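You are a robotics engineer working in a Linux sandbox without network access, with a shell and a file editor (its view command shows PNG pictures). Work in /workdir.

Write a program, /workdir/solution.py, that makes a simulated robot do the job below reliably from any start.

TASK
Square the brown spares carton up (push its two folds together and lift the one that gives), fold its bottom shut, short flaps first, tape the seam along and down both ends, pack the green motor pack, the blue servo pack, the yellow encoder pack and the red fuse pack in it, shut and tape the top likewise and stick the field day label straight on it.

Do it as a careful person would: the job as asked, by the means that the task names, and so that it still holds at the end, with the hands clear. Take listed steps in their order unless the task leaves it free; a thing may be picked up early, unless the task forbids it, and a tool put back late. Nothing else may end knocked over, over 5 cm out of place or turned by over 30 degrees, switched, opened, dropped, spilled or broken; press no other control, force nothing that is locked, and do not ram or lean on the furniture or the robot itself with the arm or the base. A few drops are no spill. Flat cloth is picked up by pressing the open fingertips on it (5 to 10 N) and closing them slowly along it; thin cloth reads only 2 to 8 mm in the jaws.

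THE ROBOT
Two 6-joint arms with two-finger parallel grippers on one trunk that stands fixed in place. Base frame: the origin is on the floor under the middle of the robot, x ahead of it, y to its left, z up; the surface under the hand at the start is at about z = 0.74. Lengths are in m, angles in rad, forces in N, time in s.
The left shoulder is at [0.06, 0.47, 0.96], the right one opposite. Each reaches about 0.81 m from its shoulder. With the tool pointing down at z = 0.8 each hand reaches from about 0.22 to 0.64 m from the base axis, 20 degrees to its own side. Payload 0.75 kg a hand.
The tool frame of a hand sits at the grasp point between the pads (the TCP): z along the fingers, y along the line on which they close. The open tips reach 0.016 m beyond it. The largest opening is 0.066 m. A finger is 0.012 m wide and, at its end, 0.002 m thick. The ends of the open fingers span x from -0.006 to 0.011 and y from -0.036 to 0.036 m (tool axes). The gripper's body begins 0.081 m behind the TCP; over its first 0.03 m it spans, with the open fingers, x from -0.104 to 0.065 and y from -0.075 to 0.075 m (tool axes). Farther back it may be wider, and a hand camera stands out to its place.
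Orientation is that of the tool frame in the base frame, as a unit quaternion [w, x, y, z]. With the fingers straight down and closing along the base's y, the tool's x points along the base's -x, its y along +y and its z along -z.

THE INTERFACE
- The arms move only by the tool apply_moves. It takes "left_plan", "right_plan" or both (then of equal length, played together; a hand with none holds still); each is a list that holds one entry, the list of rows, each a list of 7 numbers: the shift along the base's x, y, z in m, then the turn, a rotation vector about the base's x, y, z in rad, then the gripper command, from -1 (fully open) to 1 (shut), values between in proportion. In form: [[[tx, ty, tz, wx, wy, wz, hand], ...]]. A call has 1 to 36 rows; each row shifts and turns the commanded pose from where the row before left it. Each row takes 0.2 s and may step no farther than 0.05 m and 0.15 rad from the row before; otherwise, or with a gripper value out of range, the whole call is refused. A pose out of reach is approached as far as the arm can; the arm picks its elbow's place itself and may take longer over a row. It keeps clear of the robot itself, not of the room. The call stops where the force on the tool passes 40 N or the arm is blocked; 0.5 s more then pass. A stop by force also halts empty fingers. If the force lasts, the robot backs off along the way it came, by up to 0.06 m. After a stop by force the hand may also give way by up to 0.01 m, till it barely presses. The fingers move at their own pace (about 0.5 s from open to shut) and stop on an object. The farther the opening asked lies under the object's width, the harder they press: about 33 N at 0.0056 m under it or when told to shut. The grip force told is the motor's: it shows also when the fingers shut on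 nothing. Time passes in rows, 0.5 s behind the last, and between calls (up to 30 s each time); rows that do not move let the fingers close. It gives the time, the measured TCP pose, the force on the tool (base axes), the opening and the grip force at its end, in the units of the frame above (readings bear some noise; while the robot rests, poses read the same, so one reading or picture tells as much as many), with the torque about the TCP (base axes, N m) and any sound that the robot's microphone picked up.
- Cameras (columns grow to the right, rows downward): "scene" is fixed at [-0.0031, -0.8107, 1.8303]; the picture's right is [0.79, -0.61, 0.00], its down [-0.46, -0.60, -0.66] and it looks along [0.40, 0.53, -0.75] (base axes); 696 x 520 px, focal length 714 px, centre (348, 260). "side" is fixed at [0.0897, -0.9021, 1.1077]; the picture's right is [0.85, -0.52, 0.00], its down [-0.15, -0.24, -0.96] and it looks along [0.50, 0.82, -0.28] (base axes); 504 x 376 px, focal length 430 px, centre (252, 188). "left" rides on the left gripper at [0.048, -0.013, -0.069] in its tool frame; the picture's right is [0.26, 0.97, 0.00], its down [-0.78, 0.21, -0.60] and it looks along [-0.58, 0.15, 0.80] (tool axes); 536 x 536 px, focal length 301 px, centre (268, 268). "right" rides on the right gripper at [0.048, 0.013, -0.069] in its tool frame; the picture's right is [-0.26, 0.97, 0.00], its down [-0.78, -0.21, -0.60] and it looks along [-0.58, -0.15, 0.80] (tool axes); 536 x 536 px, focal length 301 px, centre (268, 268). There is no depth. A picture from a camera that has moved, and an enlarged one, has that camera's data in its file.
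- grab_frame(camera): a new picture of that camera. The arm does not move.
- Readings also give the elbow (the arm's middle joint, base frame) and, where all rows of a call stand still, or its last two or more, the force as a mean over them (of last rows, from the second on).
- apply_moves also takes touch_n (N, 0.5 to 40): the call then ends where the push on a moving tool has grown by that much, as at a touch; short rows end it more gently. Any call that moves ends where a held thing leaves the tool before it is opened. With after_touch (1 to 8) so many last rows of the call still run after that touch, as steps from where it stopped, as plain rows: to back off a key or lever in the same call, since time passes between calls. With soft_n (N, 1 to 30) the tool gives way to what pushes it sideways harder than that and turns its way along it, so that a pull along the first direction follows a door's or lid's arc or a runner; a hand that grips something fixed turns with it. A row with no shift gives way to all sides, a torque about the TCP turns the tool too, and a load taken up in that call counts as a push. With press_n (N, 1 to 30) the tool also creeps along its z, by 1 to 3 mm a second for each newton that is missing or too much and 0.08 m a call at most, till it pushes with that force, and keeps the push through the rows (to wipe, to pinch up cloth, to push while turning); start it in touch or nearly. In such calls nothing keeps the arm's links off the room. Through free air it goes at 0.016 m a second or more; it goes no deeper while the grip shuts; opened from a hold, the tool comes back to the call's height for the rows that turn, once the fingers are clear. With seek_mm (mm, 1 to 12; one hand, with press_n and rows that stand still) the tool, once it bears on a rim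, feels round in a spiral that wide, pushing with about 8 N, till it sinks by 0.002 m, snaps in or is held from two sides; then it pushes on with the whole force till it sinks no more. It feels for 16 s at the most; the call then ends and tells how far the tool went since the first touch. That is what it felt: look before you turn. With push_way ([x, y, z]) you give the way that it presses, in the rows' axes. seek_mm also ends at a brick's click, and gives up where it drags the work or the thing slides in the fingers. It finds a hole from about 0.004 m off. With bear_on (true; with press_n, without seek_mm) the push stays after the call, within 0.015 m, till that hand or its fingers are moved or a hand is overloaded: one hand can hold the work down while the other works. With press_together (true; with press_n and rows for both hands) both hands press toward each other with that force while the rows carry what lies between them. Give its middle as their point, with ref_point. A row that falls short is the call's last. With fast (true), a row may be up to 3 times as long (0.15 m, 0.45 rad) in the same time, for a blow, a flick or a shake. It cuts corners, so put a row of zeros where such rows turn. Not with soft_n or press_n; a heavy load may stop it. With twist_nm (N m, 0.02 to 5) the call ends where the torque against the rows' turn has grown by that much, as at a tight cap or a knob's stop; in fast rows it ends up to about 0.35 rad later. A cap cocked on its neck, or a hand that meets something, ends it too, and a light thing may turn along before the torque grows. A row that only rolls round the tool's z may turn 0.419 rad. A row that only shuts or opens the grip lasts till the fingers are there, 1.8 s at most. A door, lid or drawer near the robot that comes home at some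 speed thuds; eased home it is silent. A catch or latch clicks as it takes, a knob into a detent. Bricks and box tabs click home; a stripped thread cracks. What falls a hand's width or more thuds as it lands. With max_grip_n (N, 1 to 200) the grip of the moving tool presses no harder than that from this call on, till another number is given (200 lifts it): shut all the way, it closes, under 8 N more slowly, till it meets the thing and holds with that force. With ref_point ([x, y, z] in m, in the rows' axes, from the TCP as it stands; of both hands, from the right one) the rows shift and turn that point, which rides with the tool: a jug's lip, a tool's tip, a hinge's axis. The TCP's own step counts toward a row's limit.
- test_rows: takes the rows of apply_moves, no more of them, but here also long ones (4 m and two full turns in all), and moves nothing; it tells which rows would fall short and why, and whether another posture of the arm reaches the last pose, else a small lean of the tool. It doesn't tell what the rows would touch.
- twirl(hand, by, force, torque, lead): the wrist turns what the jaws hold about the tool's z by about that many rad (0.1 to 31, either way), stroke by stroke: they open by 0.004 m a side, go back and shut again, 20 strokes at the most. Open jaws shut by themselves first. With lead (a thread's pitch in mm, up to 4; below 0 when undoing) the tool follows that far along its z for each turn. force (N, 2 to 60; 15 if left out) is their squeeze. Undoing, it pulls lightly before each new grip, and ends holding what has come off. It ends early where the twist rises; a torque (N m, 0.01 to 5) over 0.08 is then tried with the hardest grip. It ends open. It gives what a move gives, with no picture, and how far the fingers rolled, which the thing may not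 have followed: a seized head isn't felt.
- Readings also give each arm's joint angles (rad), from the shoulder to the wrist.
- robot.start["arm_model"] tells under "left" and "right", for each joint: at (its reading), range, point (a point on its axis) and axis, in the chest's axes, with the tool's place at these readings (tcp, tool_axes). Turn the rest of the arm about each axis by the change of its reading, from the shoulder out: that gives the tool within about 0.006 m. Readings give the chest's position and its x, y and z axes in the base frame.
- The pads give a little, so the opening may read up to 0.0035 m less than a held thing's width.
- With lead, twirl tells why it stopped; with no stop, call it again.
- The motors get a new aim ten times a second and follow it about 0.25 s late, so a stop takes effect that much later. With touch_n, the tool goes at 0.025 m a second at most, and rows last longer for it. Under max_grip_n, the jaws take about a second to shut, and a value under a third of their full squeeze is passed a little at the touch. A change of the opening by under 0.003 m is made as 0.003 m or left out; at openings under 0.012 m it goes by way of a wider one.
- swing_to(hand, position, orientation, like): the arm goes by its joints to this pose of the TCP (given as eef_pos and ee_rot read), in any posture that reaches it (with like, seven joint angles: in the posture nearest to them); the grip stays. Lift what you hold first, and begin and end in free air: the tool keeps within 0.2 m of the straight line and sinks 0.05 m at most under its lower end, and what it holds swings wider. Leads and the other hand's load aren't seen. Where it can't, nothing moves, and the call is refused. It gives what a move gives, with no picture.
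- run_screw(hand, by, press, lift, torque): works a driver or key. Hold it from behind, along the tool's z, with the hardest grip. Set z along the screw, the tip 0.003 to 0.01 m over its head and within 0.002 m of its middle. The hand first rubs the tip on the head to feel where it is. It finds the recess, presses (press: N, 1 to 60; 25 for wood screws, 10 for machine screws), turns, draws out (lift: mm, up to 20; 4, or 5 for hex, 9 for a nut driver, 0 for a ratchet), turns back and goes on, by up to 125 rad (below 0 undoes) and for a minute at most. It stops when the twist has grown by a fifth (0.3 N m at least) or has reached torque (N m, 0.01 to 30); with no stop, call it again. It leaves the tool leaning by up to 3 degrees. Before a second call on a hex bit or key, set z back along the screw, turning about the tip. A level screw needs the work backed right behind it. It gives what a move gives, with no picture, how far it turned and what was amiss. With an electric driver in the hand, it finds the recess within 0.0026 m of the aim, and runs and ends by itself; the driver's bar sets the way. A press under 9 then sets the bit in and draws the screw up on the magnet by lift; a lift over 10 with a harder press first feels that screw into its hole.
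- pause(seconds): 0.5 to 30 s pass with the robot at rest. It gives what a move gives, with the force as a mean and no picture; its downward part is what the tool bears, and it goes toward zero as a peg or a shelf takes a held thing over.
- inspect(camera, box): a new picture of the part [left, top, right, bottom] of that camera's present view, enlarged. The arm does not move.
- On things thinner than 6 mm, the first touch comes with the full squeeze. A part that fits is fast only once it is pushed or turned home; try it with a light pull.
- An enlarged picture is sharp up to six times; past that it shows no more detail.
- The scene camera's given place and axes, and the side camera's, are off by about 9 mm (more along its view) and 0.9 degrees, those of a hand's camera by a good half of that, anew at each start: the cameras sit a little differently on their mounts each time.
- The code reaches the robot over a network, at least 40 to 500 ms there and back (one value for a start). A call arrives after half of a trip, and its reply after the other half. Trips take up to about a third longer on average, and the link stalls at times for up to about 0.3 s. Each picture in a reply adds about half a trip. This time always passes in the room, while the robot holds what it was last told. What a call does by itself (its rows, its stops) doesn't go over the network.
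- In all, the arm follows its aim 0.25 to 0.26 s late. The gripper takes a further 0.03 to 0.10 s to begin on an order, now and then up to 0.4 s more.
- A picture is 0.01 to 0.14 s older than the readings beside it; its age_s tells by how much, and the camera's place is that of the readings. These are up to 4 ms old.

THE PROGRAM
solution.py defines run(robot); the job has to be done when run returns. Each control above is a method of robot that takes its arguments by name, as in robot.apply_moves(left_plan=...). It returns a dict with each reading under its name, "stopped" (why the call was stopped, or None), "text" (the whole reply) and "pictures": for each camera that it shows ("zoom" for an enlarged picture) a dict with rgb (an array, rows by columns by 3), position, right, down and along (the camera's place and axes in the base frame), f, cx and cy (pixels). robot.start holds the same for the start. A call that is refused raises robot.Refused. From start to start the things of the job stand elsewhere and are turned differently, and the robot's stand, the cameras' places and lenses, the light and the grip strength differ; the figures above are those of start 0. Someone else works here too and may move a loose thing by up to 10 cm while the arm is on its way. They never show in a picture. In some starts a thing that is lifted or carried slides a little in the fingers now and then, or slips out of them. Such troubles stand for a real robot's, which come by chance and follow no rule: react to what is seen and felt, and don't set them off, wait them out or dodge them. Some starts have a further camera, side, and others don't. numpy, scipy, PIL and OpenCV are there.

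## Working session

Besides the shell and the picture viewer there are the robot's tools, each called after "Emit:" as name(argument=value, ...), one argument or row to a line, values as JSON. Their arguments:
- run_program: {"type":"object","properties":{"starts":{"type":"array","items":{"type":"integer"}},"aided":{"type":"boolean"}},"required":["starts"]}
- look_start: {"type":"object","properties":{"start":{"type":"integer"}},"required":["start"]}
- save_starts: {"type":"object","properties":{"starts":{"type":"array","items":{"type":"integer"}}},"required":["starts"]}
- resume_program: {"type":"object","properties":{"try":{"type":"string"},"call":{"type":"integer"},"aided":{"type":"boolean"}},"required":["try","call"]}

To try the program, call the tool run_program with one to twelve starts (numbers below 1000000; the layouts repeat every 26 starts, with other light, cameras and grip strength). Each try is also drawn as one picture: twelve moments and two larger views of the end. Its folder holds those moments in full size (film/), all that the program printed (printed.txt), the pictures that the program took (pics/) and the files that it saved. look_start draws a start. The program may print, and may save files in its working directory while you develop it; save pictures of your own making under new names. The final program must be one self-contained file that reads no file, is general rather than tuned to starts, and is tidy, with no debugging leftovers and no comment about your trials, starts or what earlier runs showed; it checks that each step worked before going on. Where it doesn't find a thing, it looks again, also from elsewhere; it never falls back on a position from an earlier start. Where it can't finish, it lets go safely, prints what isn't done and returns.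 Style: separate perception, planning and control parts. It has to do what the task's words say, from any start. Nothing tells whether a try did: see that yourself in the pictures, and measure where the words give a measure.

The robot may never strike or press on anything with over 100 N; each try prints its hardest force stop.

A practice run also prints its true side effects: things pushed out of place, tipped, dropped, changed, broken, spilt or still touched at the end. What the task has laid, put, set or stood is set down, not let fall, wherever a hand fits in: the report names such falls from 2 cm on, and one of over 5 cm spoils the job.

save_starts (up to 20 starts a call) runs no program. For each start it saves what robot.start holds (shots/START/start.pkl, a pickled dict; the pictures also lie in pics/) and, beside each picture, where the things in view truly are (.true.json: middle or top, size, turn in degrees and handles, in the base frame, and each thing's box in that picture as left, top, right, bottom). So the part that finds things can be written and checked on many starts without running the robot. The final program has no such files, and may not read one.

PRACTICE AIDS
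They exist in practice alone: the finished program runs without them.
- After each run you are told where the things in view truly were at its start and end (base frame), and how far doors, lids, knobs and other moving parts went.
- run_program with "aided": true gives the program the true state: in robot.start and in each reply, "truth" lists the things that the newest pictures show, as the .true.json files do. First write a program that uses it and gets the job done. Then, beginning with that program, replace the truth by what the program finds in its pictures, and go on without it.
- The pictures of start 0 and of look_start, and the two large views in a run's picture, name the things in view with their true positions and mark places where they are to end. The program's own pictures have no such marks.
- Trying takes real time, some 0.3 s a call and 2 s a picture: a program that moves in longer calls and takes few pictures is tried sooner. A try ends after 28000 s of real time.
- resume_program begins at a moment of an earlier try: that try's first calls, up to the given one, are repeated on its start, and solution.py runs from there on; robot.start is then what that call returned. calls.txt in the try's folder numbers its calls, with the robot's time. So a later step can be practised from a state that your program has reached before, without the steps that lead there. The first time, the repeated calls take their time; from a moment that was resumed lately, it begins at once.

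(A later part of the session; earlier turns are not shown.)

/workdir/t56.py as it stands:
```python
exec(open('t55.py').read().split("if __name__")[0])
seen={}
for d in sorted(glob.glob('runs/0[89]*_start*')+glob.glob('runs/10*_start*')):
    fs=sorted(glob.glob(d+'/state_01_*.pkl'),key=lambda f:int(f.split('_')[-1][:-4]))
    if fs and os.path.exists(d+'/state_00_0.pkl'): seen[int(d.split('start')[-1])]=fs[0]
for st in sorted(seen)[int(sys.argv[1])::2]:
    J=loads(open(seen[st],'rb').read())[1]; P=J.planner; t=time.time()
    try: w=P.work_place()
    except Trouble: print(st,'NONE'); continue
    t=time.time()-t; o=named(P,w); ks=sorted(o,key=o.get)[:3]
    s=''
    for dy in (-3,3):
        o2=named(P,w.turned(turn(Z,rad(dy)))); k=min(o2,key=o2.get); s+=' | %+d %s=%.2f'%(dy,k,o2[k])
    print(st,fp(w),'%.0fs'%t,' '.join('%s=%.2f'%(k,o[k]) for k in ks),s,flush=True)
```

```bash
cd /workdir; sed -i 's/P=J.planner; t=time.time()/P=J.planner; P.world.packed={}; Carton.unsure=(); t=time.time()/' t56.py; export OMP_NUM_THREADS=1 OPENBLAS_NUM_THREADS=1; (python3 t56.py 0 > /tmp/o0 2>&1 & python3 t56.py 1 > /tmp/o1 2>&1; wait); cat /tmp/o0 /tmp/o1 | sort -n
```

```text
0 (0.410 -0.140 35.0) 5s Itape0.rreach=0.39 Uhold.lreach=0.43 roll=0.43  | -3 Itape1.rreach=-1.00 | +3 roll=0.10
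1 (0.430 -0.140 35.0) 4s roll=0.13 edge=0.16 Ishort.rreach=0.28  | -3 Itape1.rreach=-1.00 | +3 roll=-1.00
2 (0.410 -0.140 35.0) 5s roll=0.35 Itape0.rreach=0.40 Uhold.lreach=0.43  | -3 Itape1.rreach=-1.00 | +3 roll=0.10
3 (0.380 -0.180 30.0) 5s Itape1.rreach=0.48 edge=0.53 Ispread.lreach=0.55  | -3 Itape1.rreach=0.29 | +3 Itape0.rreach=0.34
4 (0.410 -0.140 35.0) 5s roll=0.32 Itape0.rreach=0.40 Uhold.lreach=0.43  | -3 Itape1.rreach=-1.00 | +3 roll=0.08
5 (0.410 -0.140 35.0) 4s roll=0.35 Itape0.rreach=0.39 Uhold.lreach=0.43  | -3 Itape1.rreach=-1.00 | +3 roll=0.08
6 (0.380 -0.180 30.0) 8s Ispread.lreach=0.55 Ishort.lreach=0.59 Uhold.lreach=0.65  | -3 Itape1.rreach=0.28 | +3 Itape0.rreach=0.35
7 (0.410 -0.140 35.0) 5s roll=0.36 Itape0.rreach=0.40 Uhold.lreach=0.43  | -3 Itape1.rreach=-1.00 | +3 roll=0.07
8 (0.380 -0.180 30.0) 8s Ispread.lreach=0.54 Ishort.lreach=0.59 Itape1.rreach=0.59  | -3 Itape1.rreach=0.29 | +3 Itape0.rreach=0.34
9 (0.380 -0.180 30.0) 5s edge=0.38 Ispread.lreach=0.54 Ishort.lreach=0.58  | -3 Itape1.rreach=0.29 | +3 edge=0.31
10 (0.410 -0.140 35.0) 8s Itape0.rreach=0.40 roll=0.40 Uhold.lreach=0.43  | -3 Itape1.rreach=-1.00 | +3 roll=0.07
11 (0.410 -0.140 35.0) 8s Itape0.rreach=0.40 Uhold.lreach=0.43 roll=0.43  | -3 Itape1.rreach=-1.00 | +3 roll=0.11
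12 (0.410 -0.140 35.0) 6s Itape0.rreach=0.40 roll=0.43 Uhold.lreach=0.43  | -3 Itape1.rreach=-1.00 | +3 roll=0.10
13 (0.410 -0.140 35.0) 4s Itape0.rreach=0.39 Uhold.lreach=0.43 roll=0.43  | -3 Itape1.rreach=-1.00 | +3 roll=0.10
14 (0.410 -0.140 35.0) 5s Itape0.rreach=0.39 Uhold.lreach=0.43 roll=0.44  | -3 Itape1.rreach=-1.00 | +3 Itape0.rreach=0.12
15 (0.410 -0.140 35.0) 5s roll=0.34 Itape0.rreach=0.39 Uhold.lreach=0.43  | -3 Itape1.rreach=-1.00 | +3 roll=0.09
16 (0.430 -0.140 35.0) 5s roll=0.10 edge=0.16 Ishort.rreach=0.28  | -3 Itape1.rreach=-1.00 | +3 roll=-1.00
17 (0.380 -0.180 30.0) 4s edge=0.38 Ispread.lreach=0.54 Ishort.lreach=0.58  | -3 Itape1.rreach=0.29 | +3 edge=0.31
18 (0.390 -0.180 30.0) 11s roll=0.33 Ispread.lreach=0.35 edge=0.58  | -3 Ispread.lreach=0.17 | +3 roll=0.14
19 (0.430 -0.140 35.0) 4s roll=0.04 edge=0.21 Ishort.rreach=0.28  | -3 Itape1.rreach=-1.00 | +3 roll=-1.00
20 (0.410 -0.140 35.0) 5s roll=0.39 Itape0.rreach=0.40 Uhold.lreach=0.43  | -3 Itape1.rreach=-1.00 | +3 roll=0.11
21 (0.410 -0.140 35.0) 5s Itape0.rreach=0.40 Uhold.lreach=0.43 roll=0.44  | -3 Itape1.rreach=-1.00 | +3 roll=0.11
22 (0.410 -0.140 35.0) 4s roll=0.35 Itape0.rreach=0.40 Uhold.lreach=0.43  | -3 Itape1.rreach=-1.00 | +3 roll=0.03
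23 (0.410 -0.140 35.0) 4s roll=0.36 Itape0.rreach=0.40 Uhold.lreach=0.43  | -3 Itape1.rreach=-1.00 | +3 roll=0.05
24 (0.390 -0.180 30.0) 8s Ispread.lreach=0.35 edge=0.48 Ushort.lreach=0.59  | -3 Ispread.lreach=0.18 | +3 Itape0.rreach=0.27
25 (0.430 -0.160 30.0) 2s Itape1.rreach=0.07 Ispread.lreach=0.10 edge=0.18  | -3 Itape1.rreach=-1.01 | +3 edge=0.11
34 (0.380 -0.180 30.0) 8s Ispread.lreach=0.55 Ishort.lreach=0.59 Itape1.rreach=0.61  | -3 Itape1.rreach=0.29 | +3 Itape0.rreach=0.34
```

```bash
cd /workdir && wc -l src/*.py && cat mk.sh && cat dry.sh && cat exp/full.py && ls runs | tail -15
```

```text
   259 src/a_geom.py
   201 src/b_things.py
   161 src/c_view.py
   431 src/d_see.py
   362 src/e_moves.py
   562 src/f_plan.py
   218 src/g_rig.py
   195 src/h_hands.py
   494 src/j_job.py
   166 src/y_dev.py
  3049 total
#!/bin/bash
# mk.sh exp/file.py : dev build
cd /workdir; cat src/[a-x]_*.py src/y_dev.py $1 > solution.py; python3 -m py_compile solution.py
cd /workdir; export OMP_NUM_THREADS=1 OPENBLAS_NUM_THREADS=1; python3 dry2.py ${1:-0 2 3 5 8 9} > /tmp/a.txt 2>&1 & python3 dry2.py ${2:-11 12 13 17 20 24} > /tmp/b.txt 2>&1; wait; cat /tmp/a.txt /tmp/b.txt | cut -c1-260
def hook(job,tap):
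    after(job,'meet',lambda: tap.say('met',describe(job.carton),job.rig['right'].force))
    for n in ('bend','finish','carry'): after(job,n,lambda: snap(tap,'c','scene',job.carton.frame((0,0,0.1)),0.5))
    f=Scout.look_at_end
    def g(self,side):
        s=f(self,side); cv2.imwrite('s_%03d_end.png'%tap.n,s.view.rgb[...,::-1]); return s
    Scout.look_at_end=g
    r=Job.recover; n=[0]
    def rec(self):
        snap(tap,'fail','scene'); n[0]+=1
        if n[0]>5: raise SystemExit
        r(self)
    Job.recover=rec
def run(robot):
    try: dev_run(robot, hook=hook)
    except SystemExit: pass
099_start8
100_start2
100_start8
101_start2
101_start8
102_start18
102_start19
102_start20
102_start21
102_start22
102_start23
102_start24
102_start25
102_start34
103_start24
```

```bash
cd /workdir && cat src/j_job.py
```

```text
# ======================================================================
# Control: the job
# ======================================================================


class Job:
    """The steps of the job. Each one checks its result, and can be begun again after trouble."""

    def __init__(self, robot):
        self.troubles = (Trouble, robot.Refused)
        self.rig = Rig(robot)
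        self.planner = Planner({side: self.rig[side].model for side in SIDES}, None)
        self.hands = Hands(self.rig, self.planner)
        self.eyes = Eyes(robot, self.rig)
        self.scout = Scout(self.eyes, self.hands)
        self.work = None  # the frame in which the carton is best worked on
        self.in_hand = None  # the name of what a hand holds, with its grasp
        self.gun_place = None  # the frame in which the tape gun was found
        self.peeled = None  # the way in which a hand holds the label
        self.tries = 0  # how often the present step has been begun before

    @property
    def things(self):
        return self.planner.world.things

    @property
    def carton(self):
        return self.things["carton"]

    def steps(self):
        return [("finding the things", self.scout.survey),
                ("making room", self.make_room),
                ("squaring the carton up", self.square),
                ("standing it bottom up", self.stand),
                ("folding its bottom shut", self.fold),
                ("taping its bottom", self.tape),
                ("turning it over", self.turn_over),
                ("opening its top wide", self.spread),
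                *[("packing the " + TITLES[name], functools.partial(self.pack, name)) for name in PACKS],
                ("folding its top shut", self.fold),
                ("taping its top", self.tape),
                ("sticking the label on", self.label),
                ("clearing the hands", self.finish)]

    def attempt(self, words, step):
        for self.tries in range(5):
            try:
                step()
                return True
            except self.troubles as trouble:
                print("Trouble in %s: %s." % (words, trouble))
                self.recover()
        return False

    def recover(self):
        """Draw the hands clear, and set down what they hold."""
        actions = [functools.partial(action, side) for action in (self.hands.withdraw, self.hands.take_over) for side in SIDES]
        if self.in_hand:
            name, grasp = self.in_hand
            if self.rig[grasp.side].gap < (0.01 if name == "gun" else grasp.block.size[1] - 0.0045):
                self.scout.fallen[name] = vec(*self.rig[grasp.side].pose.p[:2], TABLE)
                self.let_go(grasp.side)
            else:
                actions.append(self.return_gun if name == "gun" else lambda: self.put(name, grasp, grasp.block))
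        for action in actions:
            try:
                action()
            except self.troubles as trouble:
                print("Trouble in drawing clear: %s." % trouble)

    def let_go(self, side):
        self.hands.hold(side)
        self.in_hand = self.planner.world.lifted = None

    def approach(self, name, plan):
        """Bring the hands to the start of the move that plan() gives for a thing, seeing that it still lies there."""
        for _ in range(4):
            move, before = plan(), self.things[name]
            self.hands.begin(move)
            if self.scout.stays(name, list(move.paths)):
                if self.things[name] is not before:
                    move = plan()
                    self.hands.begin(move)
                return move
        raise Trouble("the %s doesn't stay put" % TITLES[name])

    def reach(self, paths, speed=0.15):
        """Go along paths in free air, and make sure to be at their ends."""
        self.rig.go(paths, speed)
        self.rig.settle(list(paths))
        self.expect(paths, 0.01, "a hand is held up on its way")

    def expect(self, sides, tolerance, complaint):
        if any(self.rig[side].pose.gap(self.rig[side].aim)[0] > tolerance for side in sides):
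            raise Trouble(complaint)

    def finish(self):
        for side in SIDES:
            self.hands.rest(side)

    # ---- the packs

    def take(self, name, side, stowing=False):
        grasp = self.approach(name, lambda: self.planner.grasp(name, side, self.things[name], stowing))
        self.reach(part(grasp, 1, 2))
        self.rig.go(part(grasp, 2), 0.06)
        self.expect([side], 0.008, "the hand doesn't get down to the " + TITLES[name])
        self.rig.set_jaws(side, min(grasp.block.size[:2]) - 0.008)
        misses = np.abs(self.rig[side].gap - 0.001 - grasp.block.size[:2])
        if misses.min() > 0.006:
            self.rig.set_jaws(side, grasp.gap)
            raise Trouble("the jaws missed the " + TITLES[name])
        if misses[0] < misses[1] - 0.003:
            grasp = grasp._replace(block=Block(grasp.block.pose, grasp.block.size[[1, 0, 2]]))
        beyond = grasp.block.pose.inv()(self.rig[side].pose.p) - grasp.grip.p
        grasp = grasp._replace(grip=grasp.grip.shifted(X * beyond))
        self.hands.hold(side, Block(Pose(), grasp.block.size), grasp.grip)
        self.in_hand = name, grasp
        self.planner.world.lifted = name
        self.rig.go({side: grasp.paths[side][1::-1]}, 0.1)
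        return grasp

    def lower(self, grasp, path):
        """Set a held pack down along a path, and leave it. It touches down early if it has slid in the jaws."""
        side = grasp.side
        self.hands.travel(side, path)
        self.reach({side: path[1]}, 0.1)
        self.rig.go({side: path[2].pushing(-Z)}, 0.04)
        self.expect([side], 0.024, "the pack doesn't get down to its place")
        self.rig.go({side: path[2].shifted(Z * max(self.rig[side].pose.p[2] - path[2].p[2] - 0.004, 0))})
        self.rig.set_jaws(side, grasp.block.size[1] + 0.009)
        self.let_go(side)
        self.rig.go({side: path[1::-1]}, 0.1)

    def put(self, name, grasp, block):
        self.lower(grasp, descent(block.pose * grasp.grip))
        self.things[name] = block
        self.scout.locate(name, sights=self.scout.sights([grasp.side]))

    def hand_over(self, name, side):
        grasp = self.take(name, side)
        self.put(name, grasp, self.planner.handing_over(name, grasp))

    def park(self, traffic):
        """Move the packs that are in the way."""
        planner = self.planner
        for _ in range(12):
            names = [name for name in PACKS if planner.in_the_way(name, traffic, self.work)]
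            if not names:
                return
            name, side = planner.first_to_move(names)
            if side == "right":
                self.hand_over(name, side)
            else:
                grasp = self.take(name, side)
                self.put(name, grasp, planner.parking(name, grasp, traffic))
        raise Trouble("the packs can't be got out of the way")

    def stow(self, name, shift):
        """Put a pack in its place in the carton, aiming so far off along the seam; returns the sizes of all in there."""
        def plan():
            release = stowed(self.carton, name, sizes)[0].shifted(shift * self.carton.frame.R[:, 1])
            return Move({"right": descent(release * grasp.grip, 0.16)}, 0)

        planner = self.planner
        if not planner.can(planner.grasp, name, "right", self.things[name], True):
            self.hand_over(name, "left")
        grasp = self.take(name, "right", True)
        sizes = {other: block.size for other, block in {**planner.world.packed, name: grasp.block}.items()}
        self.lower(grasp, self.approach("carton", plan).paths["right"])
        self.things[name] = Block(stowed(self.carton, name, sizes)[1].pose, sizes[name])
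        return sizes

    def pack(self, name):
        """Stow a pack, and try again if it doesn't lie where the short flaps pass it with room to spare."""
        shift = 0.0
        for _ in range(3):
            sizes = self.stow(name, shift)
            block = self.things[name] = self.scout.look_inside(name) or self.scout.locate(name)
            lying = Block(self.carton.frame.inv() * block.pose, block.size)
            astray = stowed(self.carton, name, sizes)[1].distance(block.corners()).max()
            if astray < 0.008 * self.tries:
                del self.things[name]
                self.planner.world.packed[name] = lying
                return
            shift -= 0.6 * float(np.clip(lying.pose.p[1], -0.01, 0.01))
        raise Trouble("the %s doesn't lie in its place" % TITLES[name])

    # ---- the carton

    def make_room(self):
        """Clear the packs away, and drag the flat carton to where both hands can square it up."""
        planner = self.planner
        self.work = self.work or planner.work_place()
        for _ in range(8):
            way = planner.way(self.carton, planner.squaring_place(self.carton))
            self.park(planner.traffic(way, self.work))
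            if len(way) == 1:
                return
            move = self.approach("carton", lambda: planner.drag(self.carton, way[1]))
            self.rig.go(part(move, 1, 2))
            self.rig.go(part(move, 2, -2), 0.05, 0.25)
            self.rig.go(part(move, -2))
            self.things["carton"] = way[1]
            self.scout.locate("carton")
        raise Trouble("the flat carton doesn't get to its place")

    def square(self):
        if self.scout.locate("carton").angle < rad(86):
            self.raise_walls((-0.002, -0.004, 0.001)[self.tries % 3])
            if self.scout.locate("carton").angle < rad(86):
                raise Trouble("the carton doesn't stay square")

    def raise_walls(self, above):
        """Push the two folds together so that the right one rises, and bend the walls on past square till they stay."""
        def push(forces, speed):
            """Push with these forces at these angles; returns how far apart the fingertips then are."""
            rig.go({"left": [at_fold(left, "left", STOP_AT_FOLD, 0, inward=force / 3, down=3) for force in forces.values()],
                    "right": [at_rising_fold(right, rise, force, above=above) for rise, force in forces.items()]}, speed)
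            return norm(rig["left"].pose(TIP) - rig["right"].pose(TIP))

        def rising(low, high):
            return {rise: force for rise, force in FOLD_PUSH.items() if low < rise <= high}

        rig = self.rig
        self.approach("carton", lambda: Move(squaring(self.carton.frame), 0))
        frame, angle = self.carton.frame, math.degrees(self.carton.angle if self.carton.angle > rad(20) else FLAT)
        rig.go({side: at_fold(frame, side, x, 0.015) for side, x in BESIDE_FOLDS.items()})
        rig.go({side: at_fold(frame, side, x, 0, down=2) for side, x in BESIDE_FOLDS.items()}, 0.03)
        left, right = (frame.shifted(Z * (rig[side].pose(TIP)[2] - TABLE)) for side in SIDES)
        rig.go({"left": at_fold(left, "left", BESIDE_FOLDS["left"], 0.004)})
        self.reach({"left": at_fold(left, "left", STOP_AT_FOLD, 0.004),
                    "right": at_rising_fold(right, angle, outside=0.015, above=above)}, 0.05)
        rig.go({"left": at_fold(left, "left", STOP_AT_FOLD, 0, down=3)}, 0.03)
        span = push({angle: 3, **rising(angle, 2)}, 0.04)
        if angle < 20 and span - push(rising(2, 30), 0.02) < 0.005:
            push({2: 6, angle: 0}, 0.04)
            raise Trouble("the fold doesn't give")
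        push(rising(max(angle, 30), 90) or {90: 3}, 0.045)
        rig.go({"right": at_rising_fold(right, 90, 2, 8)})
        rig.go({"left": leaving_fold(left)})
        rig.go({"right": [at_rising_fold(right, rise, 2, 8) for rise in OVERBEND]}, 0.06)
        rig.pause(8)
        rig.go({"right": [at_rising_fold(right, rise, above=0.004) for rise in OVERBEND[::-1]]
                + [at_rising_fold(right, 88, above=0.03), at_rising_fold(right, 88, above=0.08)]}, 0.06)
        self.things["carton"] = Sleeve(frame, rad(88))

    def carry(self, goal, plan):
        """Take the carton between both hands, and set it down as the goal, by the move that the plan gives for it."""
        rig = self.rig
        move = self.approach("carton", lambda: plan(self.carton)[0])
        self.reach(part(move, 1, 2))
        rig.go(part(move, 2, 4), 0.05)
        if abs(norm(rig["left"].pose(TIP) - rig["right"].pose(TIP)) - 2 * END) > 0.015:
            raise Trouble("the hands haven't got the carton between them")
        rig.go(part(move, 4, -3), 0.06, 0.4)
        rig.go(part(move, -3, -2), 0.04)
        rig.go(part(move, -2), 0.1)
        self.things["carton"] = goal
        self.scout.locate("carton")

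    def slide(self, frame):
        self.carry(self.carton.moved(frame), lambda carton: self.planner.sliding(carton, frame))

    def arrange(self, plan, slack=1.0):
        """Slide the carton back to its work place if it has strayed, or if a plan for it fails where it stands.

        A carton that isn't quite square turns a little between the hands, which the next slide makes up for.
        """
        planner, goal = self.planner, self.work
        for times in (slack, slack + 0.5, slack + 1):
            distance, angle = self.carton.frame.gap(self.work)
            if distance < 0.015 * times and angle < rad(5 * times) and planner.can(plan, self.carton):
                return
            if planner.can(planner.sliding, self.carton, goal):
                self.slide(goal)
                goal = goal.turned(turn(Z, np.clip(wrap(self.work.yaw - self.carton.frame.yaw), -0.06, 0.06)))

    def stand(self):
        if isinstance(self.carton, Sleeve):
            axis = self.work.shifted(Z * (FLAP + TALL / 2))
            self.carry(Carton(self.work, True, (0, 0, 0, 0)), lambda sleeve: self.planner.rolling(sleeve, axis, (90,)))

    def turn_over(self):
        if self.carton.inverted:
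            goal = Carton(self.work, False, (0, 0, 0, 0))
            plan = functools.partial(self.planner.rolling, goal=clamp_axis(goal), rolls=(180, -180))
            self.arrange(plan)
            self.carry(goal, plan)

    def bend(self, bending, seconds, flaps, rest):
        """Bend two flaps, and hold them for a while; returns their angles as they then rest."""
        plan = functools.partial(self.planner.on_flaps, bending)
        self.arrange(plan, 1 if self.tries else 1.7)
        move = self.approach("carton", lambda: plan(self.carton))
        self.things["carton"] = self.carton.bent(flaps, rad(rest))
        self.reach(part(move, 1, 2))
        self.rig.push(part(move, 2, -3), 0.045)
        self.rig.pause(seconds)
        self.rig.go(part(move, -3), 0.08)
        return np.degrees(self.scout.locate("carton").flaps[flaps])

    def spread(self):
        rest = -STAY * spread_angle(self.carton)
        if self.scout.locate("carton").flaps[LONG_FLAPS].max() > rad(-30):
            if self.bend(spreading, 3, LONG_FLAPS, rest).max() > rest + 26:
                raise Trouble("a long flap doesn't stay out")

    def fold(self):
        """Fold the short flaps down, unless a long one lies over them already, and then the long ones."""
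        flaps = np.degrees((self.scout.locate("carton") if self.tries else self.carton).flaps)
        if flaps[SHORT_FLAPS].min() < 60 or flaps[LONG_FLAPS].max() < 40:
            self.spread()
            if self.bend(folding_short, 10, SHORT_FLAPS, 90).min() < 60:
                raise Trouble("a short flap doesn't stay down")
        if self.bend(folding_long, 8, LONG_FLAPS, 48).min() < 28:
            raise Trouble("a long flap doesn't stay down")

    # ---- the tape

    def set_gun_right(self):
        """See that the gun lies so that it can be taken; after a fall it may not."""
        rig, planner = self.rig, self.planner
        for _ in range(6):
            gun = self.scout.locate("gun")
            self.gun_place = self.gun_place or gun.frame
            if gun.up > 0 and planner.can(planner.gun_grasp, self.carton.moved(self.work)):
                return
            move = self.approach("gun", lambda: planner.gun_righting(self.gun_place))
            self.reach(part(move, 1, 3))
            rig.set_jaws("right", move.pinch)
            try:
                rig.go(part(move, 3, -2), 0.06, 0.3)
            finally:
                rig.set_jaws("right", move.gap)
            rig.go(part(move, -2), 0.08)
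            self.things["gun"] = move.gun
        raise Trouble("the tape gun doesn't lie so that it can be taken")

    def take_gun(self):
        grasp = self.approach("gun", lambda: self.planner.gun_grasp(self.carton))
        self.reach(part(grasp, 1, 2))
        self.rig.go(part(grasp, 2), 0.05)
        self.rig.set_jaws("right", 0)
        if abs(self.rig["right"].gap - self.things["gun"].handle.size[1]) > 0.0045:
            self.rig.set_jaws("right", grasp.gap)
            raise Trouble("the jaws missed the tape gun")
        self.hold_gun(grasp)
        self.rig.go(part(grasp, 1, 2), 0.08)
        self.hold_gun(grasp._replace(grip=sagged(grasp.grip, 0.5)))

    def hold_gun(self, grasp):
        self.hands.hold("right", Gun(Pose()), grasp.grip, GUN_WEIGHT, GUN_BALANCE)
        self.in_hand = "gun", grasp
        self.planner.world.lifted = "gun"

    def sight_gun(self):
        """See how the gun lies in the hand, which the left hand faces."""
        hand, grasp = self.rig["right"].pose, self.in_hand[1]
        gun = find_held_gun([self.eyes.read(self.eyes.view(camera)) for camera in ("left", "scene")],
                            Gun(hand * grasp.grip.inv()))
        if gun is None:
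            raise Trouble("the tape gun is not to be seen in the hand")
        self.hold_gun(grasp._replace(grip=gun.frame.inv() * hand))

    def return_gun(self):
        move = self.planner.gun_return(self.gun_place, self.in_hand[1].grip)
        path = move.paths["right"]
        self.hands.travel("right", path[1:])
        self.reach({"right": path[1]})
        self.rig.go({"right": path[2]}, 0.04)
        self.things["gun"] = Gun(move.frame)
        self.let_go("right")
        self.rig.go({"right": path[2].shifted(-Z * 0.002)})
        self.rig.set_jaws("right", move.gap)
        self.rig.go({"right": path[1::-1]}, 0.1)

    def roll(self, run, speed, spin=0.6):
        self.rig.go({"right": taping(self.carton, self.in_hand[1].grip, [run])}, speed, spin)

    def meet(self, run):
        """Press the roller on an end of the carton, and take the carton to be where the roller comes to rest."""
        arm, roller = self.rig["right"], self.in_hand[1].grip.inv()(GUN_ROLLER)
        seam = self.carton.frame.R[:, 1]
        for _ in range(3):
            self.roll(run, 0.03)
            beyond = (arm.pose(roller) - arm.aim(roller)) @ seam
            self.things["carton"] = self.carton.moved(self.carton.frame.shifted(beyond * seam))
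            if abs(beyond) < 0.003:
                break

    def run_tape(self):
        """Hold the flaps shut with the left hand, and run the gun up one end, along the seam and down the other end."""
        def plan():
            return Move({"right": taping(self.carton, self.in_hand[1].grip), "left": holding_flaps(self.carton)}, MAX_GAP)

        rig = self.rig
        self.approach("carton", plan)
        self.sight_gun()
        self.hands.begin(plan())
        holding = holding_flaps(self.carton)
        rig.go({"left": holding[1]})
        rig.go({"left": holding[2]}, 0.05)
        self.things["carton"] = self.carton.bent(LONG_FLAPS, rad(70))
        self.reach({"right": taping(self.carton, self.in_hand[1].grip, ["come"])}, 0.06)
        self.meet("meet near end")
        self.roll("climb", 0.03)
        aside = holding_aside(self.carton)
        rig.go({"left": rig["left"].aim.slack().shifted(Z * 0.03 + self.carton.frame.R[:, 1] * 0.01)}, 0.06)
        rig.set_jaws("left", 0)
        rig.go({"left": aside}, 0.06)
        self.roll("run", 0.04)
        self.roll("round", 0.02)
        rig.settle(["right"], (0.0015,))
        self.meet("meet far end")
        for run in ("cut", "cut deeper", "cut deepest"):
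            self.roll(run, 0.02, 0.2)
            if "snap" in rig.heard:
                break
        self.roll("draw off", 0.02, 0.2)
        self.things["carton"] = self.carton.folded(90, 90, 90, 90)
        rig.go({"left": aside[0].shifted(Z * 0.05)}, 0.06)
        self.roll("leave", 0.12)

    def tape(self):
        if not self.in_hand:
            self.set_gun_right()
            self.arrange(self.planner.gun_grasp)
            self.take_gun()
        self.run_tape()
        self.return_gun()
        self.scout.locate("carton")
        if not all(tape_shown(self.scout.look_at_end(side), self.carton, side) for side in SIDES):
            self.things["carton"] = self.carton.bent(LONG_FLAPS, rad(90))
            raise Trouble("the tape doesn't run all along the seam and down both ends")

    # ---- the label

    def peel(self):
        """Pinch the label's free end, and draw it off the feeder."""
        planner = self.planner
        self.scout.locate("feeder")
        goal = planner.labelling_place()
        if goal is not self.carton:
            self.slide(goal.frame)
        self.scout.locate("feeder", [planner.labelling()[0].side])
        way = self.approach("feeder", lambda: planner.labelling()[0])
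        self.reach(part(way, 1, 2))
        self.reach(part(way, 2, 3), 0.04)
        self.rig.set_jaws(way.side, 0)
        self.rig.go(part(way, 3), 0.03)
        self.hands.hold(way.side, Block(Pose(-Z * 0.025), LABEL + Z * 0.05), label_grip(20, way.flip, way.skew))
        self.peeled = way

    def stick(self, way):
        """Lay the label down, and press it on with the other hand as the first one lets go."""
        def plan():
            return Move({side: laying(label_place(self.carton, side), way.flip, way.skew)}, 0)

        rig, side, other = self.rig, way.side, OTHER[way.side]
        path = self.approach("carton", plan).paths[side]
        self.reach({side: path[1]}, 0.05)
        rig.go({side: path[2:4]}, 0.03)
        self.hands.hold(side)
        dabs = [dabbing(label_place(self.carton, side), x, way.tilt) for x in (0.031, 0.005, -0.033)]
        self.hands.travel(other, [dabs[0][0].shifted(Z * 0.05)] + sum(dabs, []), 0.03, other_stays=True)
        rig.go({other: dabs[0] + dabs[1][:2]}, 0.04)
        rig.set_jaws(side, 0.008)
        self.peeled = None
        rig.go({side: path[4:]}, 0.03)
        rig.go({other: dabs[1][2:] + dabs[2] + [dabs[2][0].shifted(Z * 0.08)]}, 0.04)

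    def label(self):
        if not self.peeled and (not self.tries or self.scout.look_at_label() is None):
            self.peel()
        if self.peeled:
            self.stick(self.peeled)
        askew = self.scout.look_at_label()
        if askew is None:
            raise Trouble("the label is not on the carton")
        if askew > rad(10):
            raise Trouble("the label is not straight")


def run(robot):
    job = Job(robot)
    steps = job.steps()
    for k, (words, step) in enumerate(steps):
        if not job.attempt(words, step):
            print("Not done: " + ", ".join(words for words, _ in steps[k:]) + ".")
            return
    print("The job is done.")
```

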